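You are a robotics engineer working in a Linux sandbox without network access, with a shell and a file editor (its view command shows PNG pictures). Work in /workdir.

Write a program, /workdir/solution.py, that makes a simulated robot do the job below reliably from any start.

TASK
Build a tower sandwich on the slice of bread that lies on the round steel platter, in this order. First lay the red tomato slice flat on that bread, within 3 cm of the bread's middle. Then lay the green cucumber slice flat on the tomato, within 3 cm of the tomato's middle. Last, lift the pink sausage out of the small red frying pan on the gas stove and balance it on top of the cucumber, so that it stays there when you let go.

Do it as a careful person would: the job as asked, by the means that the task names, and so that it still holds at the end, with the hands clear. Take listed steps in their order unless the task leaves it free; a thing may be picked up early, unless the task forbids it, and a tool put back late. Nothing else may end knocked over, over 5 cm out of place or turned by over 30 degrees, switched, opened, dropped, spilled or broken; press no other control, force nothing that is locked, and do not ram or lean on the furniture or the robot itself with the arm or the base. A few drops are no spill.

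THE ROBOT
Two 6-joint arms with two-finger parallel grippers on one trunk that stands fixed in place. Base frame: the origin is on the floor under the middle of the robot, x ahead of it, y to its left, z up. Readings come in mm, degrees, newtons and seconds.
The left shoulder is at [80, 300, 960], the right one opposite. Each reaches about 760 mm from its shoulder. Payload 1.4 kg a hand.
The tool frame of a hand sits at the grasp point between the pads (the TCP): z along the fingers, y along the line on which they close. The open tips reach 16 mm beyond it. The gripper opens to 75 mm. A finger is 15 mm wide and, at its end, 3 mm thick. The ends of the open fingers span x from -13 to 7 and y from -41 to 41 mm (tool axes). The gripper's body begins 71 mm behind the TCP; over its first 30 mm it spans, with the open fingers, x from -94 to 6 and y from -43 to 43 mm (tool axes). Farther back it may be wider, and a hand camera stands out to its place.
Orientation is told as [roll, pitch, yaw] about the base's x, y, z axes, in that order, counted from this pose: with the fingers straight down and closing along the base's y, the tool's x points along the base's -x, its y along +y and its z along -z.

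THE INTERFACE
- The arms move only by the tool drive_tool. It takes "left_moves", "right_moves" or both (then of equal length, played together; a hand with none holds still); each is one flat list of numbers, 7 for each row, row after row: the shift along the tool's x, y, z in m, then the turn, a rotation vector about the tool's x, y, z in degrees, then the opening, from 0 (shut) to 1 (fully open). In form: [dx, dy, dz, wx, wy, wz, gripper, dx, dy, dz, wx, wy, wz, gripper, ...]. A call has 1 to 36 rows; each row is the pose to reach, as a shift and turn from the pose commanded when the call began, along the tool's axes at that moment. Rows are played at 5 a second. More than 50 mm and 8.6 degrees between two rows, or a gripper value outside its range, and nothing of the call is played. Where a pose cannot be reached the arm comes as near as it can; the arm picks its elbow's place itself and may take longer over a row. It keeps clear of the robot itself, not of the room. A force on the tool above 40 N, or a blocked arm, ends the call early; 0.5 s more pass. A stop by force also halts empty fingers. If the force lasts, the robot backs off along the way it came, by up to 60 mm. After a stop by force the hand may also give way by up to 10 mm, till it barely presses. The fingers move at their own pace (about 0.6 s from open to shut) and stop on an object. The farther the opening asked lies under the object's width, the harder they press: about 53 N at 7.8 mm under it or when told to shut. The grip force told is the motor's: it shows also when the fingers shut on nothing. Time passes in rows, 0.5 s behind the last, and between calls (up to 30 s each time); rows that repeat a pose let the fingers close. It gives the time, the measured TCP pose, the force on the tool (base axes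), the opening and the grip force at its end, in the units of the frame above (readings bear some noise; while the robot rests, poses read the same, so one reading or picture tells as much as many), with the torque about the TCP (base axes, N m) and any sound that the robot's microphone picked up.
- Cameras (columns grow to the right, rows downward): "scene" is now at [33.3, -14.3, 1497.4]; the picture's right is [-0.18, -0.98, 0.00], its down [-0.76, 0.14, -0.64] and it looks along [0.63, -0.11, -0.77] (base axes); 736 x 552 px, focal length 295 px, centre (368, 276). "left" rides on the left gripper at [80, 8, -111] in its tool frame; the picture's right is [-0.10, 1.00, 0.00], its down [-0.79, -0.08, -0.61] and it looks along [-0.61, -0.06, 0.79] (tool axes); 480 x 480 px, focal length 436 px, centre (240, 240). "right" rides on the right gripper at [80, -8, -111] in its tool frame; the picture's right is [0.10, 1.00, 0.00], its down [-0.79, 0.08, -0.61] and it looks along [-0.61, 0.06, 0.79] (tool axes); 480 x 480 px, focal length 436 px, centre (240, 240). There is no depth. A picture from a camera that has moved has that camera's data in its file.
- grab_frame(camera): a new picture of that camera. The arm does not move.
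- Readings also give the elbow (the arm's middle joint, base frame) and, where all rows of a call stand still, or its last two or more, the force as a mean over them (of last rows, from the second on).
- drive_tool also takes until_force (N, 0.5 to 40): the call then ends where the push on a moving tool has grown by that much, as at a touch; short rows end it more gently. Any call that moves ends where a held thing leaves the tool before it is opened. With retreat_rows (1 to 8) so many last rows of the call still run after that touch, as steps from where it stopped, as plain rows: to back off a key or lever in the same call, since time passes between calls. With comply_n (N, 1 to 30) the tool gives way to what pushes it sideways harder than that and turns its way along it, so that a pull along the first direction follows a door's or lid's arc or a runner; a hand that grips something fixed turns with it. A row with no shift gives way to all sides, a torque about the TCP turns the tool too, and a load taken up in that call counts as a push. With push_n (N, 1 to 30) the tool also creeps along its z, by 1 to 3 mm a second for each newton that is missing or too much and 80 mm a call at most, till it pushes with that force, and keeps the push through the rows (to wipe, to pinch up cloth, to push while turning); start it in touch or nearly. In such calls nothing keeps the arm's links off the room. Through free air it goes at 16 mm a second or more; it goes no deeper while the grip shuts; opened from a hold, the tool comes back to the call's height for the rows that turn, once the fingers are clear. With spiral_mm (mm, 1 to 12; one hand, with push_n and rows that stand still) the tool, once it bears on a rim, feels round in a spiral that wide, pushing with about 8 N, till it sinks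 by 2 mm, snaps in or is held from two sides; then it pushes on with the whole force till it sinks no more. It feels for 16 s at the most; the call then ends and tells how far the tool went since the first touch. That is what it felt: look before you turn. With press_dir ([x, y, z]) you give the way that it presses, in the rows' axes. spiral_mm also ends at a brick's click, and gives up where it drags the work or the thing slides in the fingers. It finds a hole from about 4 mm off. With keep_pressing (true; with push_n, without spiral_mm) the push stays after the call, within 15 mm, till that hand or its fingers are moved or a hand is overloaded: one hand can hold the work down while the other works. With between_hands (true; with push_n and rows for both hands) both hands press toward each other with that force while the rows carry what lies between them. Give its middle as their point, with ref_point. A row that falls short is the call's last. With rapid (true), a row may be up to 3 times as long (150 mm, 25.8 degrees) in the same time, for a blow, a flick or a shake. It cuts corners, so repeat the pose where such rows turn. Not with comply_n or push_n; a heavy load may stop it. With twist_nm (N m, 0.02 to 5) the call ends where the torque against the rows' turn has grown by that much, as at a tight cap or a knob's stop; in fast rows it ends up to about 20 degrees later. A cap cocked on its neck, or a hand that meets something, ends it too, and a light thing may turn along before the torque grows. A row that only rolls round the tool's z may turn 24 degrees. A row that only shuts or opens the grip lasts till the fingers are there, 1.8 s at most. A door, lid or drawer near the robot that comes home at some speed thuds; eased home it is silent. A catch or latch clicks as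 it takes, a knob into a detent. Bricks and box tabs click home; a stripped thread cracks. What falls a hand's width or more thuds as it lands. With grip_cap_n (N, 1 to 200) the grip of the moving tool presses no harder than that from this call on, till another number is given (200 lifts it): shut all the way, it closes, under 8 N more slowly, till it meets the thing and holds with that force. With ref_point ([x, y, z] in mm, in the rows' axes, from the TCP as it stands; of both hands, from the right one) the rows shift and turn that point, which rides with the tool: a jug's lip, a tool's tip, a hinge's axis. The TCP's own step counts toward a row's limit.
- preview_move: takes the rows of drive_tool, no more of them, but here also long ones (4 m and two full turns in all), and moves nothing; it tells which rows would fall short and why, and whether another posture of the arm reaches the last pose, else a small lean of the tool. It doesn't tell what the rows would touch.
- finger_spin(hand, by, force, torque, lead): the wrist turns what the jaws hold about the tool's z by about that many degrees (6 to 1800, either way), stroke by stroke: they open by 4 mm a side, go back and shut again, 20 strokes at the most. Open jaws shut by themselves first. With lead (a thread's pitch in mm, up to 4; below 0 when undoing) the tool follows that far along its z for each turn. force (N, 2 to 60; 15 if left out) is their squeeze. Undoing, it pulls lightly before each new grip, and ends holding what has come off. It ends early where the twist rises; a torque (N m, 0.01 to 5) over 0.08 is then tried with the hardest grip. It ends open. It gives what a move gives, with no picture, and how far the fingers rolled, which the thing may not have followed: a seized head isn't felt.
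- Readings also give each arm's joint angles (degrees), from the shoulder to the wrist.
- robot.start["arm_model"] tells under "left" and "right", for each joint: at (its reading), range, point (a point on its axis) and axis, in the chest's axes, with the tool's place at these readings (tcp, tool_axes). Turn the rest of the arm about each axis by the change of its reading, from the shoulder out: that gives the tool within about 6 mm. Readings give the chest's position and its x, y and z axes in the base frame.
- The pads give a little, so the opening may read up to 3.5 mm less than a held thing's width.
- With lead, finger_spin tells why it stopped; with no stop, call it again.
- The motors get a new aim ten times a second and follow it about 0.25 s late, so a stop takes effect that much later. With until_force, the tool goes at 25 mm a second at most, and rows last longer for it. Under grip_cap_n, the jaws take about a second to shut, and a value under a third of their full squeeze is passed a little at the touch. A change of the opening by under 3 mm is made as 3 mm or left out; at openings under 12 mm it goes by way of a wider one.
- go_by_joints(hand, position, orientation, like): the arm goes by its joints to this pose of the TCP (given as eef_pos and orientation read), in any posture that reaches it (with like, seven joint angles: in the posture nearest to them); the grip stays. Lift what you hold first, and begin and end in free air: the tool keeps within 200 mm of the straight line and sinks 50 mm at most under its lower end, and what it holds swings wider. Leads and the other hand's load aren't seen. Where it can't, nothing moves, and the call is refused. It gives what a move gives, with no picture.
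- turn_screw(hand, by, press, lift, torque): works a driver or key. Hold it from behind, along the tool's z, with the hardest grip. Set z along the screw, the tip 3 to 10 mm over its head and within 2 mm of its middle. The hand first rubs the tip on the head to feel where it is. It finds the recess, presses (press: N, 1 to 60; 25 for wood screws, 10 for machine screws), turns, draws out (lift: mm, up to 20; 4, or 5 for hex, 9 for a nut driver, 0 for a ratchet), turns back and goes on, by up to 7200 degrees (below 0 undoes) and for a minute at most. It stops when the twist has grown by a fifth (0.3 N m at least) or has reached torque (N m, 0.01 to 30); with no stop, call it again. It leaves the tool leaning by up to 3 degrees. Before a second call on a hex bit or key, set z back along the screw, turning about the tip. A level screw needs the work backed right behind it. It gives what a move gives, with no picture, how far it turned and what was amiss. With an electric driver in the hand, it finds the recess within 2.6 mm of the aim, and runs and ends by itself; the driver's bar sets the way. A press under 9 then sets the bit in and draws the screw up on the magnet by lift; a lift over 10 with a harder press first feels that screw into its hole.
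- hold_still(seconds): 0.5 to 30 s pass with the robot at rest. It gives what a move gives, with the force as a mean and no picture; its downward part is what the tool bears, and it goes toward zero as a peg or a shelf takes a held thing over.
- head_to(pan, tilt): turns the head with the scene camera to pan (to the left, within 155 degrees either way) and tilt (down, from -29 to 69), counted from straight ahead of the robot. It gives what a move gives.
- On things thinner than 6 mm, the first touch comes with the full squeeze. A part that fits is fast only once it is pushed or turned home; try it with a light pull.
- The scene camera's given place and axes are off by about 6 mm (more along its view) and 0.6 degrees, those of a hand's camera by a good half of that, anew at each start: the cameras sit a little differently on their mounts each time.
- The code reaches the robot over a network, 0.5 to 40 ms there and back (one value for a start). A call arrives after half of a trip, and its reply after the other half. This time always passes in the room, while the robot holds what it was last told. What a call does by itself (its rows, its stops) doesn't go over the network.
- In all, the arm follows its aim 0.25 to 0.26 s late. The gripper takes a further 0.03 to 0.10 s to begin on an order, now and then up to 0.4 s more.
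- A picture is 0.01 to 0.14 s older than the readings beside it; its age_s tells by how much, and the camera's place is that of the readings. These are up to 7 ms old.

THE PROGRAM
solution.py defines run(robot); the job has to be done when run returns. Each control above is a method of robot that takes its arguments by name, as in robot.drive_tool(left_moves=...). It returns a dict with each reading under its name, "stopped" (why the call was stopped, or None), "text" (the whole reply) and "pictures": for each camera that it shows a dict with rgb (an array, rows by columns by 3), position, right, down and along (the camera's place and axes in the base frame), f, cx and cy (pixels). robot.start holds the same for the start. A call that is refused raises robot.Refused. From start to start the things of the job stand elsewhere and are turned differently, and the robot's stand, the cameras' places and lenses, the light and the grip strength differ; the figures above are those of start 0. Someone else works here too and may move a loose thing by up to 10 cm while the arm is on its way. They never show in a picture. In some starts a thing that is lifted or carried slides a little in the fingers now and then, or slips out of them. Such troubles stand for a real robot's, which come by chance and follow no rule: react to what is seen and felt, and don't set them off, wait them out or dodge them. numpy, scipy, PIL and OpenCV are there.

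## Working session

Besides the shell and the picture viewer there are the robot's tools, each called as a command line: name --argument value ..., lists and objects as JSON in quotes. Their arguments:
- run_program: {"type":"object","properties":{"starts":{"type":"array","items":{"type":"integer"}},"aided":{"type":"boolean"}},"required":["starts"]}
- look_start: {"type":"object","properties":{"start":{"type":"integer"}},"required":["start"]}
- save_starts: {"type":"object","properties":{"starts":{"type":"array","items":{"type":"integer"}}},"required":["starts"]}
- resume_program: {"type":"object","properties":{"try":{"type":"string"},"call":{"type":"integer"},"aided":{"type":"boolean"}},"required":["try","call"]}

Start 0 reads:
t: 0.0
left_eef_pos: [302.9, 297.6, 1013.2]
left_orientation: [-0.4, 1.0, -0.7]
left_ft_force: [-0.3, -0.2, -0.4]
left_torque: [-0.01, -0.01, -0.03]
left_width: 75.0
left_gripper_force: 0.1
left_joint angles: [0.3, 4.4, 0.0, 92.7, 83.9, 89.6, -0.3]
left_elbow: [101.0, 300.1, 1222.8]
right_eef_pos: [280.0, -181.5, 1013.8]
right_orientation: [0.3, 0.1, -0.2]
right_ft_force: [-0.3, -0.1, -0.3]
right_torque: [0.06, -0.04, 0.02]
right_width: 75.0
right_gripper_force: 0.1
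right_joint angles: [24.0, 4.1, 0.0, 92.7, 83.2, 89.7, 24.1]
right_elbow: [94.9, -284.0, 1222.9]
chest position: [-0.2, -0.0, 959.9]
chest axes: [[1.0, -0.0004, 0.0], [0.0004, 1.0, 0.0], [0.0, 0.0, 1.0]]
head pan, tilt: [-10.2, 50.2]
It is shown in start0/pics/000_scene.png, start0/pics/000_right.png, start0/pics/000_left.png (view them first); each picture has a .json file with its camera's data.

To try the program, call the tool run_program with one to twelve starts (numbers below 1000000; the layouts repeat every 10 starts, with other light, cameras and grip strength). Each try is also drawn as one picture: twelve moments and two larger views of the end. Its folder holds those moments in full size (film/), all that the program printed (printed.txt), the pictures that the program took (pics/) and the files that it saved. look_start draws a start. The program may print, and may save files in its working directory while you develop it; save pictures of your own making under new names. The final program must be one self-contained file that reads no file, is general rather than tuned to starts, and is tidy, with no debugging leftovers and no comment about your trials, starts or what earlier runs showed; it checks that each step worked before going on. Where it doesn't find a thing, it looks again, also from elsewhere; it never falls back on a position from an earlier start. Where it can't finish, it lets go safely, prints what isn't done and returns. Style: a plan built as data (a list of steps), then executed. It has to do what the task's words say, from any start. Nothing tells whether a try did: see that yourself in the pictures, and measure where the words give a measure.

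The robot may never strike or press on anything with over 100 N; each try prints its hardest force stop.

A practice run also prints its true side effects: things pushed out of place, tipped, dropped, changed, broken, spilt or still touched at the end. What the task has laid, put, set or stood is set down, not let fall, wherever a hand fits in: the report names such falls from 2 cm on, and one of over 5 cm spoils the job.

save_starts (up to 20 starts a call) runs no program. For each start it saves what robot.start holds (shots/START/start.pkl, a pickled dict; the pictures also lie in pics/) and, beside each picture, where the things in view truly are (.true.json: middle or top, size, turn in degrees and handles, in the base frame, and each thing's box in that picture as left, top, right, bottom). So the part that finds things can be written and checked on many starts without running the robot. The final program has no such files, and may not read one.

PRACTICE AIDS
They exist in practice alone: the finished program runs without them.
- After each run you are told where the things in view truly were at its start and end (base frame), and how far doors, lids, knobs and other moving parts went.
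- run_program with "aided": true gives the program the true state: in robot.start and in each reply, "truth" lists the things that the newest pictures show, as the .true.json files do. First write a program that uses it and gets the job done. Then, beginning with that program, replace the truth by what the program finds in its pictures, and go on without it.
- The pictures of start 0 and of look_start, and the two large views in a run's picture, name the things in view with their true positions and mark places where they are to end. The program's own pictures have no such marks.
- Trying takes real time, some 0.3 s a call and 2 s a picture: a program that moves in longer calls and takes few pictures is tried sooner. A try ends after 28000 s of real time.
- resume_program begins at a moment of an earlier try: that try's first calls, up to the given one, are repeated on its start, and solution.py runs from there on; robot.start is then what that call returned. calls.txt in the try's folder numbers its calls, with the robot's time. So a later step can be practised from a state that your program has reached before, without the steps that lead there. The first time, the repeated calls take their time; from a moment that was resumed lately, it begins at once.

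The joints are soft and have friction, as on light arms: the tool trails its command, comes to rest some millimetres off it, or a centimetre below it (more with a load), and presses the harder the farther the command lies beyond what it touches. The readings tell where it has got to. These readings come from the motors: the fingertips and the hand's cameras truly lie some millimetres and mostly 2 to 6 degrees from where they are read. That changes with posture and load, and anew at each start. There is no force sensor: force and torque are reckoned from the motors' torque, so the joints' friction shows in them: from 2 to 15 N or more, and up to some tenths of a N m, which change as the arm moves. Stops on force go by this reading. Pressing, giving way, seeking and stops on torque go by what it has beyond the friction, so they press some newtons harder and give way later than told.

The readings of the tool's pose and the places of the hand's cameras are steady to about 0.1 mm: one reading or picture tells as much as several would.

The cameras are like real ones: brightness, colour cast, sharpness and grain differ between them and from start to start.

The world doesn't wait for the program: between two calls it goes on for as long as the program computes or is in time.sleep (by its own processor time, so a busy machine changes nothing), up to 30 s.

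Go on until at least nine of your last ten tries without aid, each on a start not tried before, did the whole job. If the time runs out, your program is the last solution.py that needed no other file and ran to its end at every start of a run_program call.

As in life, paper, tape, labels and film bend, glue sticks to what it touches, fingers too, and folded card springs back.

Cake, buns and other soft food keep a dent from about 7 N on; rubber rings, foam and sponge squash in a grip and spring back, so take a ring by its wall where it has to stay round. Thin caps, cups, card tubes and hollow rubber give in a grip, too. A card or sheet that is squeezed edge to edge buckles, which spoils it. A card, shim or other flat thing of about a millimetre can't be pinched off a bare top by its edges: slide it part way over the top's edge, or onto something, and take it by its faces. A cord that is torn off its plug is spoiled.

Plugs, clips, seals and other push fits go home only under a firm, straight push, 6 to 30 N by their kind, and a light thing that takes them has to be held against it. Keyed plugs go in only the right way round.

```bash
cd /workdir; ls -laR . | head -50; cat start0/pics/*.json; nproc; free -g; python3 -c "import cv2, scipy, numpy; print(cv2.__version__, scipy.__version__, numpy.__version__)"; python3 --version
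```

```text
.:
total 16
drwxr-xr-x  4 agent agent 4096 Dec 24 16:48 .
drwxr-xr-x 22 root  root  4096 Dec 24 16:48 ..
drwxr-xr-x  2 agent agent 4096 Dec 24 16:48 pics
drwxr-xr-x  3 agent agent 4096 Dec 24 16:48 start0

./pics:
total 8
drwxr-xr-x 2 agent agent 4096 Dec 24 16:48 .
drwxr-xr-x 4 agent agent 4096 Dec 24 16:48 ..

./start0:
total 12
drwxr-xr-x 3 agent agent 4096 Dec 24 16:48 .
drwxr-xr-x 4 agent agent 4096 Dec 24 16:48 ..
drwxr-xr-x 2 agent agent 4096 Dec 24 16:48 pics

./start0/pics:
total 1252
drwxr-xr-x 2 agent agent   4096 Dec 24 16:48 .
drwxr-xr-x 3 agent agent   4096 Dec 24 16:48 ..
-rw-r--r-- 1 agent agent    197 Jan  1  1970 000_left.json
-rw-r--r-- 1 agent agent 292548 Jan  1  1970 000_left.png
-rw-r--r-- 1 agent agent    196 Jan  1  1970 000_right.json
-rw-r--r-- 1 agent agent 272072 Jan  1  1970 000_right.png
-rw-r--r-- 1 agent agent    196 Jan  1  1970 000_scene.json
-rw-r--r-- 1 agent agent 690455 Jan  1  1970 000_scene.png
{"position": [223.7, 306.8, 1124.9], "right": [0.1081, 0.9941, -0.0084], "down": [0.797, -0.0815, 0.5985], "along": [0.5943, -0.0714, -0.8011], "f": 436.1, "cx": 240.0, "cy": 240.0, "age_s": 0.091}{"position": [199.8, -189.3, 1123.7], "right": [-0.0958, 0.9954, 0.0062], "down": [0.788, 0.0721, 0.6115], "along": [0.6082, 0.0635, -0.7912], "f": 436.1, "cx": 240.0, "cy": 240.0, "age_s": 0.075}{"position": [33.3, -14.3, 1497.4], "right": [-0.1774, -0.9841, 0.0], "down": [-0.7562, 0.1363, -0.6399], "along": [0.6298, -0.1135, -0.7684], "f": 294.7, "cx": 368.0, "cy": 276.0, "age_s": 0.076}2
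               total        used        free      shared  buff/cache   available
Mem:               3           0           3           0           0           3
Swap:              0           0           0
4.12.0 1.16.1 2.3.5
Python 3.13.15
```

View /workdir/start0/pics/000_scene.png

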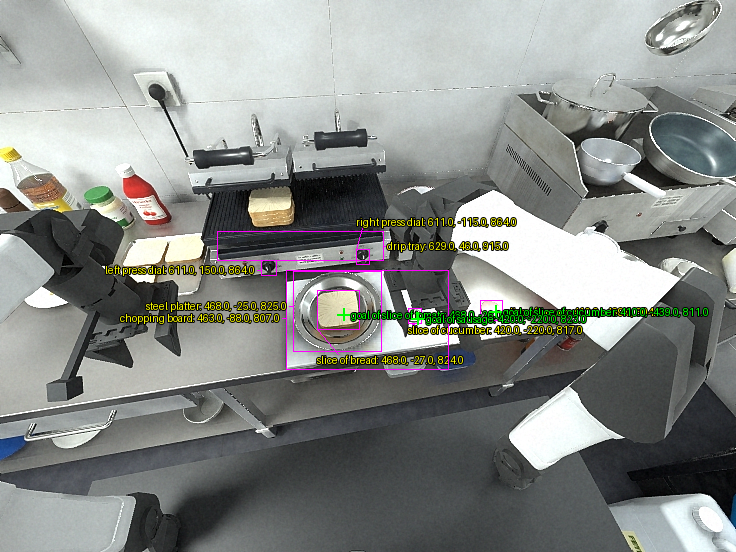

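View /workdir/start0/pics/000_right.png

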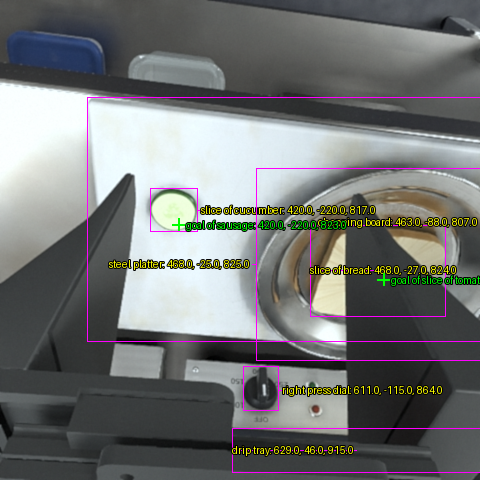

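View /workdir/start0/pics/000_left.png

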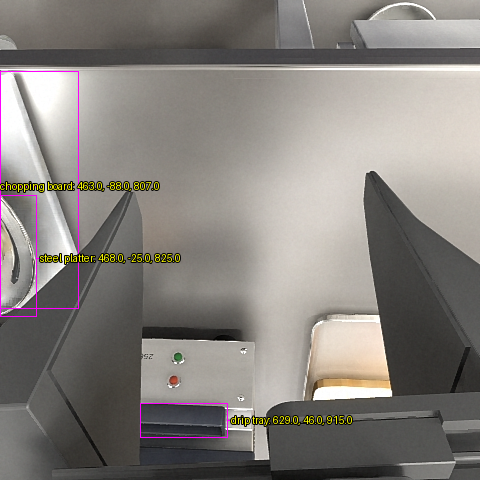

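save_starts --starts '[0,1,2,3,4,5,6,7,8,9,10,11,12,13,14,15,16,17,18,19]'

```text
shots/0: start.pkl, pics/000_scene.true.json, pics/000_right.true.json, pics/000_left.true.json
shots/1: start.pkl, pics/000_scene.true.json, pics/000_right.true.json, pics/000_left.true.json
shots/2: start.pkl, pics/000_scene.true.json, pics/000_right.true.json, pics/000_left.true.json
shots/3: start.pkl, pics/000_scene.true.json, pics/000_right.true.json, pics/000_left.true.json
shots/4: start.pkl, pics/000_scene.true.json, pics/000_right.true.json, pics/000_left.true.json
shots/5: start.pkl, pics/000_scene.true.json, pics/000_right.true.json, pics/000_left.true.json
shots/6: start.pkl, pics/000_scene.true.json, pics/000_right.true.json, pics/000_left.true.json
shots/7: start.pkl, pics/000_scene.true.json, pics/000_right.true.json, pics/000_left.true.json
shots/8: start.pkl, pics/000_scene.true.json, pics/000_right.true.json, pics/000_left.true.json
shots/9: start.pkl, pics/000_scene.true.json, pics/000_right.true.json, pics/000_left.true.json
shots/10: start.pkl, pics/000_scene.true.json, pics/000_right.true.json, pics/000_left.true.json
shots/11: start.pkl, pics/000_scene.true.json, pics/000_right.true.json, pics/000_left.true.json
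shots/12: start.pkl, pics/000_scene.true.json, pics/000_right.true.json, pics/000_left.true.json
shots/13: start.pkl, pics/000_scene.true.json, pics/000_right.true.json, pics/000_left.true.json
shots/14: start.pkl, pics/000_scene.true.json, pics/000_right.true.json, pics/000_left.true.json
shots/15: start.pkl, pics/000_scene.true.json, pics/000_right.true.json, pics/000_left.true.json
shots/16: start.pkl, pics/000_scene.true.json, pics/000_right.true.json, pics/000_left.true.json
shots/17: start.pkl, pics/000_scene.true.json, pics/000_right.true.json, pics/000_left.true.json
shots/18: start.pkl, pics/000_scene.true.json, pics/000_right.true.json, pics/000_left.true.json
shots/19: start.pkl, pics/000_scene.true.json, pics/000_right.true.json, pics/000_left.true.json
```

```bash
cd /workdir; ls -R shots/0; cat shots/0/pics/000_scene.true.json; echo; cat shots/0/pics/000_right.true.json; python3 -c "
import pickle
s=pickle.load(open('shots/0/start.pkl','rb'))
for k,v in s.items():
    if k=='pictures':
        for c,p in v.items(): print(c,{a:(b if a!='rgb' else b.shape) for a,b in p.items()})
    else: print(k,repr(v))
"
```

```text
shots/0:
pics
start.pkl

shots/0/pics:
000_left.json
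000_left.png
000_left.true.json
000_right.json
000_right.png
000_right.true.json
000_scene.json
000_scene.png
000_scene.true.json
{"time_s": 0.0, "things": [{"name": "slice of tomato", "centre": [410.0, -439.0, 804.0], "size": [58.0, 58.0, 8.0], "yaw": 165.0, "tilt": 0, "foot_top_z": [800.0, 808.0], "box": [480, 300, 502, 320]}, {"name": "slice of bread", "centre": [468.0, -27.0, 824.0], "corners": [[419.0, -74.0, 827.0], [516.0, -75.0, 827.0], [514.0, 20.0, 824.0], [423.0, 21.0, 825.0]], "top_z": 830.0, "box": [317, 290, 359, 329]}, {"name": "slice of cucumber", "centre": [420.0, -220.0, 817.0], "size": [42.0, 42.0, 6.0], "yaw": 180.0, "tilt": 0, "foot_top_z": [814.0, 820.0], "box": [408, 308, 421, 323]}, {"name": "chopping board", "centre": [463.0, -88.0, 807.0], "size": [260.0, 400.0, 14.0], "yaw": 180.0, "tilt": 0, "foot_top_z": [800.0, 814.0], "box": [286, 270, 448, 369]}, {"name": "steel platter", "centre": [468.0, -25.0, 825.0], "size": [241.0, 222.0, 23.0], "yaw": 180.0, "tilt": 0, "foot_top_z": [814.0, 837.0], "box": [293, 271, 381, 351]}, {"name": "right press dial", "centre": [611.0, -115.0, 864.0], "handles": [[602.0, -115.0, 864.0]], "moves": "turns", "axis": [1.0, 0.0, 0.0], "pivot": [622.0, -115.0, 864.0], "now": 0.0, "shut_open": [0.0, 240.0], "box": [356, 249, 369, 264]}, {"name": "left press dial", "centre": [611.0, 150.0, 864.0], "handles": [[602.0, 150.0, 864.0]], "moves": "turns", "axis": [1.0, 0.0, 0.0], "pivot": [622.0, 150.0, 864.0], "now": 0.0, "shut_open": [0.0, 240.0], "box": [261, 260, 276, 275]}, {"name": "drip tray", "centre": [629.0, 46.0, 915.0], "size": [24.0, 440.0, 20.0], "yaw": 180.0, "tilt": 0, "foot_top_z": [905.0, 925.0], "box": [217, 231, 383, 260]}]}
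{"time_s": 0.0, "things": [{"name": "slice of tomato", "centre": [410.0, -439.0, 804.0], "size": [58.0, 58.0, 8.0], "yaw": 165.0, "tilt": 0, "foot_top_z": [800.0, 808.0]}, {"name": "slice of bread", "centre": [468.0, -27.0, 824.0], "corners": [[419.0, -74.0, 827.0], [516.0, -75.0, 827.0], [514.0, 20.0, 824.0], [423.0, 21.0, 825.0]], "top_z": 830.0, "box": [310, 225, 445, 316]}, {"name": "slice of cucumber", "centre": [420.0, -220.0, 817.0], "size": [42.0, 42.0, 6.0], "yaw": 180.0, "tilt": 0, "foot_top_z": [814.0, 820.0], "box": [150, 188, 197, 231]}, {"name": "chopping board", "centre": [463.0, -88.0, 807.0], "size": [260.0, 400.0, 14.0], "yaw": 180.0, "tilt": 0, "foot_top_z": [800.0, 814.0], "box": [87, 97, 480, 341]}, {"name": "steel platter", "centre": [468.0, -25.0, 825.0], "size": [241.0, 222.0, 23.0], "yaw": 180.0, "tilt": 0, "foot_top_z": [814.0, 837.0], "box": [256, 168, 480, 360]}, {"name": "right press dial", "centre": [611.0, -115.0, 864.0], "handles": [[602.0, -115.0, 864.0]], "moves": "turns", "axis": [1.0, 0.0, 0.0], "pivot": [622.0, -115.0, 864.0], "now": 0.0, "shut_open": [0.0, 240.0], "box": [243, 366, 278, 410]}, {"name": "left press dial", "centre": [611.0, 150.0, 864.0], "handles": [[602.0, 150.0, 864.0]], "moves": "turns", "axis": [1.0, 0.0, 0.0], "pivot": [622.0, 150.0, 864.0], "now": 0.0, "shut_open": [0.0, 240.0]}, {"name": "drip tray", "centre": [629.0, 46.0, 915.0], "size": [24.0, 440.0, 20.0], "yaw": 180.0, "tilt": 0, "foot_top_z": [905.0, 925.0], "box": [232, 428, 480, 472]}]}stopped None
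text 't: 0.0\nleft_eef_pos: [302.9, 297.6, 1013.2]\nleft_orientation: [-0.4, 1.0, -0.7]\nleft_ft_force: [-0.3, -0.2, -0.4]\nleft_torque: [-0.01, -0.01, -0.03]\nleft_width: 75.0\nleft_gripper_force: 0.1\nleft_joint angles: [0.3, 4.4, 0.0, 92.7, 83.9, 89.6, -0.3]\nleft_elbow: [101.0, 300.1, 1222.8]\nright_eef_pos: [280.0, -181.5, 1013.8]\nright_orientation: [0.3, 0.1, -0.2]\nright_ft_force: [-0.3, -0.1, -0.3]\nright_torque: [0.06, -0.04, 0.02]\nright_width: 75.0\nright_gripper_force: 0.1\nright_joint angles: [24.0, 4.1, 0.0, 92.7, 83.2, 89.7, 24.1]\nright_elbow: [94.9, -284.0, 1222.9]\nchest position: [-0.2, -0.0, 959.9]\nchest axes: [[1.0, -0.0004, 0.0], [0.0004, 1.0, 0.0], [0.0, 0.0, 1.0]]\nhead pan, tilt: [-10.2, 50.2]'
t 0.0
left_eef_pos [302.9, 297.6, 1013.2]
left_orientation [-0.4, 1.0, -0.7]
left_ft_force [-0.3, -0.2, -0.4]
left_torque [-0.01, -0.01, -0.03]
left_width 75.0
left_gripper_force 0.1
left_joint angles [0.3, 4.4, 0.0, 92.7, 83.9, 89.6, -0.3]
left_elbow [101.0, 300.1, 1222.8]
right_eef_pos [280.0, -181.5, 1013.8]
right_orientation [0.3, 0.1, -0.2]
right_ft_force [-0.3, -0.1, -0.3]
right_torque [0.06, -0.04, 0.02]
right_width 75.0
right_gripper_force 0.1
right_joint angles [24.0, 4.1, 0.0, 92.7, 83.2, 89.7, 24.1]
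right_elbow [94.9, -284.0, 1222.9]
chest position [-0.2, -0.0, 959.9]
chest axes [[1.0, -0.0004, 0.0], [0.0004, 1.0, 0.0], [0.0, 0.0, 1.0]]
head pan, tilt [-10.2, 50.2]
scene {'position': array([  33.3,  -14.3, 1497.4]), 'right': array([-0.1774, -0.9841,  0.    ]), 'down': array([-0.7562,  0.1363, -0.6399]), 'along': array([ 0.6298, -0.1135, -0.7684]), 'f': 294.7, 'cx': 368.0, 'cy': 276.0, 'age_s': 0.076, 'rgb': (552, 736, 3)}
right {'position': array([ 199.8, -189.3, 1123.7]), 'right': array([-0.0958,  0.9954,  0.0062]), 'down': array([0.788 , 0.0721, 0.6115]), 'along': array([ 0.6082,  0.0635, -0.7912]), 'f': 436.1, 'cx': 240.0, 'cy': 240.0, 'age_s': 0.075, 'rgb': (480, 480, 3)}
left {'position': array([ 223.7,  306.8, 1124.9]), 'right': array([ 0.1081,  0.9941, -0.0084]), 'down': array([ 0.797 , -0.0815,  0.5985]), 'along': array([ 0.5943, -0.0714, -0.8011]), 'f': 436.1, 'cx': 240.0, 'cy': 240.0, 'age_s': 0.091, 'rgb': (480, 480, 3)}
arm_model {'left': {'at': [0.32, 4.44, 0.0, 92.66, 83.89, 89.59, -0.34], 'range': [[-148.0, 173.0], [-88.0, 118.0], [0.0, 0.0], [2.0, 175.0], [-88.0, 88.0], [2.0, 178.0], [-118.0, 118.0]], 'point': [[60.0, 300.0, -40.9], [80.0, 299.9, 0.0], [80.0, 299.9, 0.0], [100.4, 299.7, 263.2], [351.0, 298.3, 292.5], [389.2, 298.1, 217.8], [349.1, 298.1, 183.2]], 'axis': [[0.0, 0.0, -1.0], [0.0056, 1.0, 0.0], [0.0, 0.0, 0.0], [0.0056, 1.0, 0.0], [0.0056, 1.0, 0.0], [0.9998, -0.0056, -0.0174], [0.0174, 0.0071, 0.9998]], 'slides': [False, False, False, False, False, False, False], 'tcp': [302.8, 297.7, 53.0], 'tool_axes': [[-0.9998, 0.0115, 0.0173], [0.0114, 0.9999, -0.0073], [-0.0174, -0.0071, -0.9998]]}, 'right': {'at': [24.0, 4.08, 0.0, 92.69, 83.16, 89.7, 24.14], 'range': [[-148.0, 173.0], [-88.0, 118.0], [0.0, 0.0], [2.0, 175.0], [-88.0, 88.0], [2.0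, 178.0], [-118.0, 118.0]], 'point': [[60.0, -300.0, -40.9], [78.3, -291.8, 0.0], [78.3, -291.8, 0.0], [95.4, -284.2, 263.3], [324.1, -182.4, 294.1], [360.3, -166.3, 220.1], [324.2, -182.2, 184.8]], 'axis': [[0.0, 0.0, 1.0], [-0.4067, 0.9136, 0.0], [0.0, 0.0, 0.0], [-0.4067, 0.9136, 0.0], [-0.4067, 0.9136, 0.0], [-0.9136, -0.4067, -0.0014], [-0.0009, 0.0054, -1.0]], 'slides': [False, False, False, False, False, False, False], 'tcp': [280.1, -181.4, 53.8], 'tool_axes': [[-1.0, 0.0025, 0.0009], [0.0025, 1.0, 0.0054], [-0.0009, 0.0054, -1.0]]}}
```

```bash
cd /workdir; python3 -c "
import json,glob,pickle
for i in range(20):
    s=pickle.load(open(f'shots/{i}/start.pkl','rb'))
    print('---',i,s['right_eef_pos'],s['left_eef_pos'],s['head pan, tilt'],s['chest position'], s['pictures']['scene']['f'], s['pictures']['right']['f'])
    seen={}
    for c in ['scene','right','left']:
        t=json.load(open(f'shots/{i}/pics/000_{c}.true.json'))
        items=t if isinstance(t,list) else t.get('things',t)
        for it in items:
            seen[it['name']]=it
    for n,it in seen.items():
        if any(w in n for w in ['slice','saus','pan','platter','stove','board']):
            print('   ',{k:v for k,v in it.items() if k!='box'})
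" | head -120
```

```text
--- 0 [280.0, -181.5, 1013.8] [302.9, 297.6, 1013.2] [-10.2, 50.2] [-0.2, -0.0, 959.9] 294.7 436.1
    {'name': 'slice of tomato', 'centre': [410.0, -439.0, 804.0], 'size': [58.0, 58.0, 8.0], 'yaw': 165.0, 'tilt': 0, 'foot_top_z': [800.0, 808.0]}
    {'name': 'slice of bread', 'centre': [468.0, -27.0, 824.0], 'corners': [[419.0, -74.0, 827.0], [516.0, -75.0, 827.0], [514.0, 20.0, 824.0], [423.0, 21.0, 825.0]], 'top_z': 830.0}
    {'name': 'slice of cucumber', 'centre': [420.0, -220.0, 817.0], 'size': [42.0, 42.0, 6.0], 'yaw': 180.0, 'tilt': 0, 'foot_top_z': [814.0, 820.0]}
    {'name': 'chopping board', 'centre': [463.0, -88.0, 807.0], 'size': [260.0, 400.0, 14.0], 'yaw': 180.0, 'tilt': 0, 'foot_top_z': [800.0, 814.0]}
    {'name': 'steel platter', 'centre': [468.0, -25.0, 825.0], 'size': [241.0, 222.0, 23.0], 'yaw': 180.0, 'tilt': 0, 'foot_top_z': [814.0, 837.0]}
--- 1 [290.6, -265.8, 1013.7] [306.0, 297.4, 1013.6] [-7.9, 41.3] [0.1, 0.0, 960.0] 286.1 436.1
    {'name': 'slice of tomato', 'centre': [452.0, -552.0, 804.0], 'size': [58.0, 58.0, 8.0], 'yaw': 112.0, 'tilt': 0, 'foot_top_z': [800.0, 808.0]}
    {'name': 'slice of bread', 'centre': [468.0, -27.0, 824.0], 'corners': [[419.0, -74.0, 827.0], [516.0, -75.0, 827.0], [514.0, 20.0, 824.0], [423.0, 21.0, 825.0]], 'top_z': 830.0}
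    {'name': 'slice of cucumber', 'centre': [420.0, -220.0, 817.0], 'size': [42.0, 42.0, 6.0], 'yaw': 180.0, 'tilt': 0, 'foot_top_z': [814.0, 820.0]}
    {'name': 'sausage', 'centre': [738.0, -348.0, 903.0], 'corners': [[758.0, -378.0, 906.0], [768.0, -365.0, 902.0], [718.0, -320.0, 901.0], [706.0, -332.0, 906.0]], 'top_z': 914.0}
    {'name': 'chopping board', 'centre': [463.0, -88.0, 807.0], 'size': [260.0, 400.0, 14.0], 'yaw': 180.0, 'tilt': 0, 'foot_top_z': [800.0, 814.0]}
    {'name': 'steel platter', 'centre': [468.0, -25.0, 825.0], 'size': [241.0, 222.0, 23.0], 'yaw': 180.0, 'tilt': 0, 'foot_top_z': [814.0, 837.0]}
    {'name': 'red frying pan', 'centre': [651.0, -320.0, 920.0], 'size': [348.0, 181.0, 62.0], 'yaw': 174.0, 'tilt': 0, 'foot_top_z': [889.0, 951.0]}
--- 2 [308.3, -245.4, 1013.9] [305.9, 299.4, 1013.9] [-13.3, 59.1] [-0.1, 0.0, 960.1] 292.3 436.1
    {'name': 'slice of tomato', 'centre': [363.0, -488.0, 804.0], 'size': [58.0, 58.0, 8.0], 'yaw': 42.0, 'tilt': 0, 'foot_top_z': [800.0, 808.0]}
    {'name': 'slice of bread', 'centre': [562.0, 537.0, 810.0], 'corners': [[514.0, 491.0, 812.0], [607.0, 492.0, 810.0], [609.0, 583.0, 811.0], [514.0, 587.0, 813.0]], 'top_z': 816.0}
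    {'name': 'slice of cucumber', 'centre': [320.0, -220.0, 817.0], 'size': [42.0, 42.0, 6.0], 'yaw': 180.0, 'tilt': 0, 'foot_top_z': [814.0, 820.0]}
    {'name': 'sausage', 'centre': [638.0, -348.0, 903.0], 'corners': [[658.0, -378.0, 906.0], [668.0, -365.0, 902.0], [618.0, -320.0, 901.0], [606.0, -332.0, 906.0]], 'top_z': 914.0}
    {'name': 'chopping board', 'centre': [363.0, -88.0, 807.0], 'size': [260.0, 400.0, 14.0], 'yaw': 180.0, 'tilt': 0, 'foot_top_z': [800.0, 814.0]}
    {'name': 'steel platter', 'centre': [368.0, -25.0, 825.0], 'size': [241.0, 222.0, 23.0], 'yaw': 180.0, 'tilt': 0, 'foot_top_z': [814.0, 837.0]}
    {'name': 'red frying pan', 'centre': [551.0, -320.0, 920.0], 'size': [348.0, 181.0, 62.0], 'yaw': 174.0, 'tilt': 0, 'foot_top_z': [889.0, 951.0]}
--- 3 [306.0, -248.4, 1013.7] [306.1, 299.5, 1014.6] [-9.4, 58.6] [-0.1, -0.0, 959.9] 290.8 436.1
    {'name': 'slice of tomato', 'centre': [360.0, -377.0, 804.0], 'size': [58.0, 58.0, 8.0], 'yaw': 162.0, 'tilt': 0, 'foot_top_z': [800.0, 808.0]}
    {'name': 'slice of bread', 'centre': [562.0, 537.0, 810.0], 'corners': [[514.0, 491.0, 812.0], [607.0, 492.0, 810.0], [609.0, 583.0, 811.0], [514.0, 587.0, 813.0]], 'top_z': 816.0}
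    {'name': 'slice of cucumber', 'centre': [320.0, -220.0, 817.0], 'size': [42.0, 42.0, 6.0], 'yaw': 180.0, 'tilt': 0, 'foot_top_z': [814.0, 820.0]}
    {'name': 'sausage', 'centre': [638.0, -348.0, 903.0], 'corners': [[658.0, -378.0, 906.0], [668.0, -365.0, 902.0], [618.0, -320.0, 901.0], [606.0, -332.0, 906.0]], 'top_z': 914.0}
    {'name': 'chopping board', 'centre': [363.0, -88.0, 807.0], 'size': [260.0, 400.0, 14.0], 'yaw': 180.0, 'tilt': 0, 'foot_top_z': [800.0, 814.0]}
    {'name': 'steel platter', 'centre': [368.0, -25.0, 825.0], 'size': [241.0, 222.0, 23.0], 'yaw': 180.0, 'tilt': 0, 'foot_top_z': [814.0, 837.0]}
    {'name': 'red frying pan', 'centre': [551.0, -320.0, 920.0], 'size': [348.0, 181.0, 62.0], 'yaw': 174.0, 'tilt': 0, 'foot_top_z': [889.0, 951.0]}
--- 4 [293.7, -161.9, 1013.6] [267.3, 41.8, 1014.3] [-2.2, 57.1] [-0.0, 0.0, 960.0] 320.0 436.1
    {'name': 'slice of tomato', 'centre': [491.0, -456.0, 804.0], 'size': [58.0, 58.0, 8.0], 'yaw': -46.0, 'tilt': 0, 'foot_top_z': [800.0, 808.0]}
    {'name': 'slice of bread', 'centre': [468.0, 23.0, 824.0], 'corners': [[419.0, -24.0, 827.0], [516.0, -25.0, 827.0], [514.0, 70.0, 824.0], [423.0, 71.0, 825.0]], 'top_z': 830.0}
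    {'name': 'slice of cucumber', 'centre': [420.0, -170.0, 817.0], 'size': [42.0, 42.0, 6.0], 'yaw': 180.0, 'tilt': 0, 'foot_top_z': [814.0, 820.0]}
    {'name': 'steel platter', 'centre': [468.0, 25.0, 825.0], 'size': [241.0, 222.0, 23.0], 'yaw': 180.0, 'tilt': 0, 'foot_top_z': [814.0, 837.0]}
    {'name': 'chopping board', 'centre': [463.0, -38.0, 807.0], 'size': [260.0, 400.0, 14.0], 'yaw': 180.0, 'tilt': 0, 'foot_top_z': [800.0, 814.0]}
    {'name': 'red frying pan', 'centre': [651.0, -270.0, 920.0], 'size': [348.0, 181.0, 62.0], 'yaw': 174.0, 'tilt': 0, 'foot_top_z': [889.0, 951.0]}
--- 5 [207.6, -514.7, 1014.3] [269.7, 25.9, 1014.3] [-9.4, 40.3] [-0.0, 0.2, 959.9] 285.1 436.1
    {'name': 'slice of tomato', 'centre': [412.0, -505.0, 804.0], 'size': [58.0, 58.0, 8.0], 'yaw': -79.0, 'tilt': 0, 'foot_top_z': [800.0, 808.0]}
    {'name': 'slice of bread', 'centre': [468.0, -26.0, 824.0], 'corners': [[419.0, -74.0, 827.0], [516.0, -75.0, 827.0], [514.0, 20.0, 824.0], [423.0, 21.0, 825.0]], 'top_z': 830.0}
    {'name': 'slice of cucumber', 'centre': [420.0, -220.0, 817.0], 'size': [42.0, 42.0, 6.0], 'yaw': -180.0, 'tilt': 0, 'foot_top_z': [814.0, 820.0]}
    {'name': 'sausage', 'centre': [738.0, -348.0, 903.0], 'corners': [[758.0, -378.0, 906.0], [769.0, -365.0, 902.0], [718.0, -319.0, 901.0], [706.0, -331.0, 906.0]], 'top_z': 914.0}
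    {'name': 'steel platter', 'centre': [468.0, -25.0, 825.0], 'size': [241.0, 222.0, 23.0], 'yaw': -180.0, 'tilt': 0, 'foot_top_z': [814.0, 837.0]}
    {'name': 'chopping board', 'centre': [463.0, -88.0, 807.0], 'size': [260.0, 400.0, 14.0], 'yaw': -180.0, 'tilt': 0, 'foot_top_z': [800.0, 814.0]}
    {'name': 'stove knob', 'centre': [604.0, -575.0, 846.0], 'handles': [[596.0, -575.0, 846.0]], 'moves': 'turns', 'axis': [1.0, 0.0, 0.0], 'pivot': [616.0, -575.0, 846.0], 'now': 0.0, 'shut_open': [0.0, 150.0]}
--- 6 [288.8, -164.8, 1013.9] [269.1, 35.3, 1015.1] [-1.5, 50.8] [0.1, -0.1, 960.1] 296.7 436.1
    {'name': 'slice of tomato', 'centre': [381.0, -441.0, 804.0], 'size': [58.0, 58.0, 8.0], 'yaw': -97.0, 'tilt': 0, 'foot_top_z': [800.0, 808.0]}
    {'name': 'slice of bread', 'centre': [668.0, 163.0, 1004.0], 'corners': [[621.0, 114.0, 1007.0], [717.0, 121.0, 1004.0], [715.0, 209.0, 1004.0], [619.0, 212.0, 1007.0]], 'top_z': 1010.0}
    {'name': 'slice of cucumber', 'centre': [370.0, -170.0, 817.0], 'size': [42.0, 42.0, 6.0], 'yaw': 180.0, 'tilt': 0, 'foot_top_z': [814.0, 820.0]}
    {'name': 'steel platter', 'centre': [418.0, 25.0, 825.0], 'size': [241.0, 222.0, 23.0], 'yaw': 180.0, 'tilt': 0, 'foot_top_z': [814.0, 837.0]}
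    {'name': 'chopping board', 'centre': [413.0, -38.0, 807.0], 'size': [260.0, 400.0, 14.0], 'yaw': 180.0, 'tilt': 0, 'foot_top_z': [800.0, 814.0]}
--- 7 [280.6, -181.1, 1013.9] [266.2, 63.5, 1014.4] [-3.0, 54.4] [-0.2, 0.1, 960.1] 369.9 436.1
    {'name': 'slice of tomato', 'centre': [473.0, -439.0, 804.0], 'size': [58.0, 58.0, 8.0], 'yaw': 19.0, 'tilt': 0, 'foot_top_z': [800.0, 808.0]}
    {'name': 'slice of bread', 'centre': [668.0, 163.0, 1004.0], 'corners': [[621.0, 114.0, 1007.0], [717.0, 121.0, 1004.0], [715.0, 209.0, 1004.0], [619.0, 212.0, 1007.0]], 'top_z': 1010.0}
    {'name': 'slice of cucumber', 'centre': [370.0, -170.0, 817.0], 'size': [42.0, 42.0, 6.0], 'yaw': 180.0, 'tilt': 0, 'foot_top_z': [814.0, 820.0]}
    {'name': 'sausage', 'centre': [688.0, -298.0, 903.0], 'corners': [[708.0, -328.0, 906.0], [718.0, -315.0, 902.0], [668.0, -270.0, 901.0], [656.0, -282.0, 906.0]], 'top_z': 914.0}
    {'name': 'steel platter', 'centre': [418.0, 25.0, 825.0], 'size': [241.0, 222.0, 23.0], 'yaw': 180.0, 'tilt': 0, 'foot_top_z': [814.0, 837.0]}
    {'name': 'chopping board', 'centre': [413.0, -38.0, 807.0], 'size': [260.0, 400.0, 14.0], 'yaw': 180.0, 'tilt': 0, 'foot_top_z': [800.0, 814.0]}
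    {'name': 'red frying pan', 'centre': [601.0, -270.0, 920.0], 'size': [348.0, 181.0, 62.0], 'yaw': 174.0, 'tilt': 0, 'foot_top_z': [889.0, 951.0]}
--- 8 [280.8, -180.3, 1014.1] [271.2, 35.7, 1014.9] [2.6, 58.8] [0.1, -0.1, 960.0] 346.4 436.1
    {'name': 'slice of tomato', 'centre': [224.0, -364.0, 804.0], 'size': [58.0, 58.0, 8.0], 'yaw': 73.0, 'tilt': 0, 'foot_top_z': [800.0, 808.0]}
    {'name': 'slice of bread', 'centre': [318.0, 23.0, 824.0], 'corners': [[269.0, -24.0, 827.0], [366.0, -25.0, 827.0], [364.0, 70.0, 824.0], [273.0, 71.0, 825.0]], 'top_z': 830.0}
    {'name': 'slice of cucumber', 'centre': [270.0, -170.0, 817.0], 'size': [42.0, 42.0, 6.0], 'yaw': 180.0, 'tilt': 0, 'foot_top_z': [814.0, 820.0]}
    {'name': 'steel platter', 'centre': [318.0, 25.0, 825.0], 'size': [241.0, 222.0, 23.0], 'yaw': 180.0, 'tilt': 0, 'foot_top_z': [814.0, 837.0]}
    {'name': 'chopping board', 'centre': [313.0, -38.0, 807.0], 'size': [260.0, 400.0, 14.0], 'yaw': 180.0, 'tilt': 0, 'foot_top_z': [800.0, 814.0]}
    {'name': 'red frying pan', 'centre': [501.0, -270.0, 920.0], 'size': [348.0, 181.0, 62.0], 'yaw': 174.0, 'tilt': 0, 'foot_top_z': [889.0, 951.0]}
    {'name': 'gas stove', 'centre': [601.0, -379.0, 844.0], 'size': [267.0, 413.0, 89.0], 'yaw': 180.0, 'tilt': 0, 'foot_top_z': [800.0, 889.0]}
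    {'name': 'stove knob', 'centre': [454.0, -525.0, 846.0], 'handles': [[446.0, -525.0, 846.0]], 'moves': 'turns', 'axis': [1.0, 0.0, 0.0], 'pivot': [466.0, -525.0, 846.0], 'now': 0.0, 'shut_open': [0.0, 150.0]}
--- 9 [292.9, -264.2, 1013.6] [270.6, 44.7, 1014.9] [-9.0, 53.1] [0.0, -0.0, 960.0] 279.5 436.1
    {'name': 'slice of tomato', 'centre': [343.0, -414.0, 804.0], 'size': [58.0, 58.0, 8.0], 'yaw': 128.0, 'tilt': 0, 'foot_top_z': [800.0, 808.0]}
    {'name': 'slice of bread', 'centre': [368.0, -27.0, 824.0], 'corners': [[319.0, -74.0, 827.0], [416.0, -75.0, 827.0], [414.0, 20.0, 824.0], [323.0, 21.0, 825.0]], 'top_z': 830.0}
    {'name': 'slice of cucumber', 'centre': [320.0, -220.0, 817.0], 'size': [42.0, 42.0, 6.0], 'yaw': 180.0, 'tilt': 0, 'foot_top_z': [814.0, 820.0]}
    {'name': 'sausage', 'centre': [638.0, -348.0, 903.0], 'corners': [[658.0, -378.0, 906.0], [668.0, -365.0, 902.0], [618.0, -320.0, 901.0], [606.0, -332.0, 906.0]], 'top_z': 914.0}
    {'name': 'steel platter', 'centre': [368.0, -25.0, 825.0], 'size': [241.0, 222.0, 23.0], 'yaw': 180.0, 'tilt': 0, 'foot_top_z': [814.0, 837.0]}
    {'name': 'chopping board', 'centre': [363.0, -88.0, 807.0], 'size': [260.0, 400.0, 14.0], 'yaw': 180.0, 'tilt': 0, 'foot_top_z': [800.0, 814.0]}
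    {'name': 'red frying pan', 'centre': [551.0, -320.0, 920.0], 'size': [348.0, 181.0, 62.0], 'yaw': 174.0, 'tilt': 0, 'foot_top_z': [889.0, 951.0]}
    {'name': 'stove knob', 'centre': [504.0, -575.0, 846.0], 'handles': [[496.0, -575.0, 846.0]], 'moves': 'turns', 'axis': [1.0, 0.0, 0.0], 'pivot': [516.0, -575.0, 846.0], 'now': 0.0, 'shut_open': [0.0, 150.0]}
    {'name': 'gas stove', 'centre': [651.0, -429.0, 844.0], 'size': [267.0, 413.0, 89.0], 'yaw': 180.0, 'tilt': 0, 'foot_top_z': [800.0, 889.0]}
--- 10 [275.3, -188.2, 1013.6] [263.9, 67.0, 1013.4] [-3.0, 45.7] [-0.1, 0.2, 960.2] 371.5 436.1
    {'name': 'slice of tomato', 'centre': [410.0, -439.0, 804.0], 'size': [58.0, 58.0, 8.0], 'yaw': 165.0, 'tilt': 0, 'foot_top_z': [800.0, 808.0]}
    {'name': 'slice of bread', 'centre': [468.0, -27.0, 824.0], 'corners': [[419.0, -74.0, 827.0], [516.0, -75.0, 827.0], [514.0, 20.0, 824.0], [423.0, 21.0, 825.0]], 'top_z': 830.0}
    {'name': 'slice of cucumber', 'centre': [420.0, -220.0, 817.0], 'size': [42.0, 42.0, 6.0], 'yaw': 180.0, 'tilt': 0, 'foot_top_z': [814.0, 820.0]}
    {'name': 'steel platter', 'centre': [468.0, -25.0, 825.0], 'size': [241.0, 222.0, 23.0], 'yaw': 180.0, 'tilt': 0, 'foot_top_z': [814.0, 837.0]}
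    {'name': 'chopping board', 'centre': [463.0, -88.0, 807.0], 'size': [260.0, 400.0, 14.0], 'yaw': 180.0, 'tilt': 0, 'foot_top_z': [800.0, 814.0]}
--- 11 [333.5, -277.3, 1013.7] [306.1, 297.6, 1014.0] [-10.7, 50.2] [-0.1, -0.1, 960.0] 307.5 436.1
    {'name': 'slice of tomato', 'centre': [452.0, -552.0, 804.0], 'size': [58.0, 58.0, 8.0], 'yaw': 112.0, 'tilt': 0, 'foot_top_z': [800.0, 808.0]}
    {'name': 'slice of bread', 'centre': [468.0, -27.0, 824.0], 'corners': [[419.0, -74.0, 827.0], [516.0, -75.0, 827.0], [514.0, 20.0, 824.0], [423.0, 21.0, 825.0]], 'top_z': 830.0}
    {'name': 'slice of cucumber', 'centre': [420.0, -220.0, 817.0], 'size': [42.0, 42.0, 6.0], 'yaw': 180.0, 'tilt': 0, 'foot_top_z': [814.0, 820.0]}
    {'name': 'sausage', 'centre': [738.0, -348.0, 903.0], 'corners': [[758.0, -378.0, 906.0], [768.0, -365.0, 902.0], [718.0, -320.0, 901.0], [706.0, -332.0, 906.0]], 'top_z': 914.0}
    {'name': 'chopping board', 'centre': [463.0, -88.0, 807.0], 'size': [260.0, 400.0, 14.0], 'yaw': 180.0, 'tilt': 0, 'foot_top_z': [800.0, 814.0]}
    {'name': 'steel platter', 'centre': [468.0, -25.0, 825.0], 'size': [241.0, 222.0, 23.0], 'yaw': 180.0, 'tilt': 0, 'foot_top_z': [814.0, 837.0]}
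    {'name': 'red frying pan', 'centre': [651.0, -320.0, 920.0], 'size': [348.0, 181.0, 62.0], 'yaw': 174.0, 'tilt': 0, 'foot_top_z': [889.0, 951.0]}
    {'name': 'stove knob', 'centre': [604.0, -575.0, 846.0], 'handles': [[596.0, -575.0, 846.0]], 'moves': 'turns', 'axis': [1.0, 0.0, 0.0], 'pivot': [616.0, -575.0, 846.0], 'now': 0.0, 'shut_open': [0.0, 150.0]}
--- 12 [200.1, -521.0, 1013.7] [306.0, 299.3, 1013.9] [-6.3, 48.8] [-0.1, 0.1, 959.9] 284.1 436.1
    {'name': 'slice of tomato', 'centre': [363.0, -488.0, 804.0], 'size': [58.0, 58.0, 8.0], 'yaw': 42.0, 'tilt': 0, 'foot_top_z': [800.0, 808.0]}
    {'name': 'slice of bread', 'centre': [619.0, 113.0, 966.0], 'corners': [[666.0, 66.0, 964.0], [669.0, 159.0, 967.0], [574.0, 164.0, 969.0], [571.0, 67.0, 969.0]], 'top_z': 972.0}
    {'name': 'slice of cucumber', 'centre': [320.0, -220.0, 817.0], 'size': [42.0, 42.0, 6.0], 'yaw': 180.0, 'tilt': 0, 'foot_top_z': [814.0, 820.0]}
    {'name': 'sausage', 'centre': [638.0, -348.0, 903.0], 'corners': [[658.0, -378.0, 906.0], [668.0, -365.0, 902.0], [618.0, -320.0, 901.0], [606.0, -332.0, 906.0]], 'top_z': 914.0}
    {'name': 'stove knob', 'centre': [504.0, -575.0, 846.0], 'handles': [[496.0, -575.0, 846.0]], 'moves': 'turns', 'axis': [1.0, 0.0, 0.0], 'pivot': [516.0, -575.0, 846.0], 'now': 0.0, 'shut_open': [0.0, 150.0]}
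    {'name': 'steel platter', 'centre': [368.0, -25.0, 825.0], 'size': [241.0, 222.0, 23.0], 'yaw': 180.0, 'tilt': 0, 'foot_top_z': [814.0, 837.0]}
--- 13 [307.3, -246.7, 1014.0] [268.0, 46.9, 1015.3] [1.5, 51.3] [0.0, 0.0, 959.9] 360.2 436.1
    {'name': 'slice of tomato', 'centre': [360.0, -377.0, 804.0], 'size': [58.0, 58.0, 8.0], 'yaw': 162.0, 'tilt': 0, 'foot_top_z': [800.0, 808.0]}
    {'name': 'slice of bread', 'centre': [368.0, -27.0, 824.0], 'corners': [[319.0, -74.0, 827.0], [416.0, -75.0, 827.0], [414.0, 20.0, 824.0], [323.0, 21.0, 825.0]], 'top_z': 830.0}
    {'name': 'slice of cucumber', 'centre': [320.0, -220.0, 817.0], 'size': [42.0, 42.0, 6.0], 'yaw': 180.0, 'tilt': 0, 'foot_top_z': [814.0, 820.0]}
    {'name': 'sausage', 'centre': [638.0, -348.0, 903.0], 'corners': [[658.0, -378.0, 906.0], [668.0, -365.0, 902.0], [618.0, -320.0, 901.0], [606.0, -332.0, 906.0]], 'top_z': 914.0}
    {'name': 'steel platter', 'centre': [368.0, -25.0, 825.0], 'size': [241.0, 222.0, 23.0], 'yaw': 180.0, 'tilt': 0, 'foot_top_z': [814.0, 837.0]}
    {'name': 'chopping board', 'centre': [363.0, -88.0, 807.0], 'size': [260.0, 400.0, 14.0], 'yaw': 180.0, 'tilt': 0, 'foot_top_z': [800.0, 814.0]}
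    {'name': 'red frying pan', 'centre': [551.0, -320.0, 920.0], 'size': [348.0, 181.0, 62.0], 'yaw': 174.0, 'tilt': 0, 'foot_top_z': [889.0, 951.0]}
    {'name': 'gas stove', 'centre': [651.0, -429.0, 844.0], 'size': [267.0, 413.0, 89.0], 'yaw': 180.0, 'tilt': 0, 'foot_top_z': [800.0, 889.0]}
    {'name': 'stove knob', 'centre': [504.0, -575.0, 846.0], 'handles': [[496.0, -575.0, 846.0]], 'moves': 'turns', 'axis': [1.0, 0.0, 0.0], 'pivot': [516.0, -575.0, 846.0], 'now': 0.0, 'shut_open': [0.0, 150.0]}
--- 14 [228.5, -502.6, 1015.8] [264.7, 63.7, 1013.4] [-3.0, 43.2] [-0.2, 0.1, 960.1] 347.0 436.1
    {'name': 'slice of tomato', 'centre': [491.0, -456.0, 804.0], 'size': [58.0, 58.0, 8.0], 'yaw': -46.0, 'tilt': 0, 'foot_top_z': [800.0, 808.0]}
    {'name': 'slice of bread', 'centre': [468.0, 23.0, 824.0], 'corners': [[419.0, -24.0, 827.0], [516.0, -25.0, 827.0], [514.0, 70.0, 824.0], [423.0, 71.0, 825.0]], 'top_z': 830.0}
    {'name': 'slice of cucumber', 'centre': [420.0, -170.0, 817.0], 'size': [42.0, 42.0, 6.0], 'yaw': 180.0, 'tilt': 0, 'foot_top_z': [814.0, 820.0]}
    {'name': 'sausage', 'centre': [738.0, -298.0, 903.0], 'corners': [[758.0, -328.0, 906.0], [768.0, -315.0, 902.0], [718.0, -270.0, 901.0], [706.0, -282.0, 906.0]], 'top_z': 914.0}
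    {'name': 'steel platter', 'centre': [468.0, 25.0, 825.0], 'size': [241.0, 222.0, 23.0], 'yaw': 180.0, 'tilt': 0, 'foot_top_z': [814.0, 837.0]}
    {'name': 'chopping board', 'centre': [463.0, -38.0, 807.0], 'size': [260.0, 400.0, 14.0], 'yaw': 180.0, 'tilt': 0, 'foot_top_z': [800.0, 814.0]}
    {'name': 'stove knob', 'centre': [604.0, -525.0, 846.0], 'handles': [[596.0, -525.0, 846.0]], 'moves': 'turns', 'axis': [1.0, 0.0, 0.0], 'pivot': [616.0, -525.0, 846.0], 'now': 0.0, 'shut_open': [0.0, 150.0]}
    {'name': 'milk pan', 'centre': [585.0, -710.0, 1077.0], 'size': [239.0, 131.0, 74.0], 'yaw': -176.0, 'tilt': 0, 'foot_top_z': [1040.0, 1114.0]}
--- 15 [317.6, -234.2, 1014.4] [266.9, 59.5, 1014.2] [-13.2, 43.7] [-0.1, -0.0, 959.9] 305.7 436.1
```

```bash
cd /workdir; mkdir -p view; python3 -c "
from PIL import Image
for g,ids in enumerate([(1,2,3,4),(5,6,7,8),(9,12,13,14)]):
    im=Image.new('RGB',(1472,1104))
    for k,i in enumerate(ids):
        im.paste(Image.open(f'shots/{i}/pics/000_scene.png'),((k%2)*736,(k//2)*552))
    im.save(f'view/g{g}.png')
"
```

```text
(no output)
```

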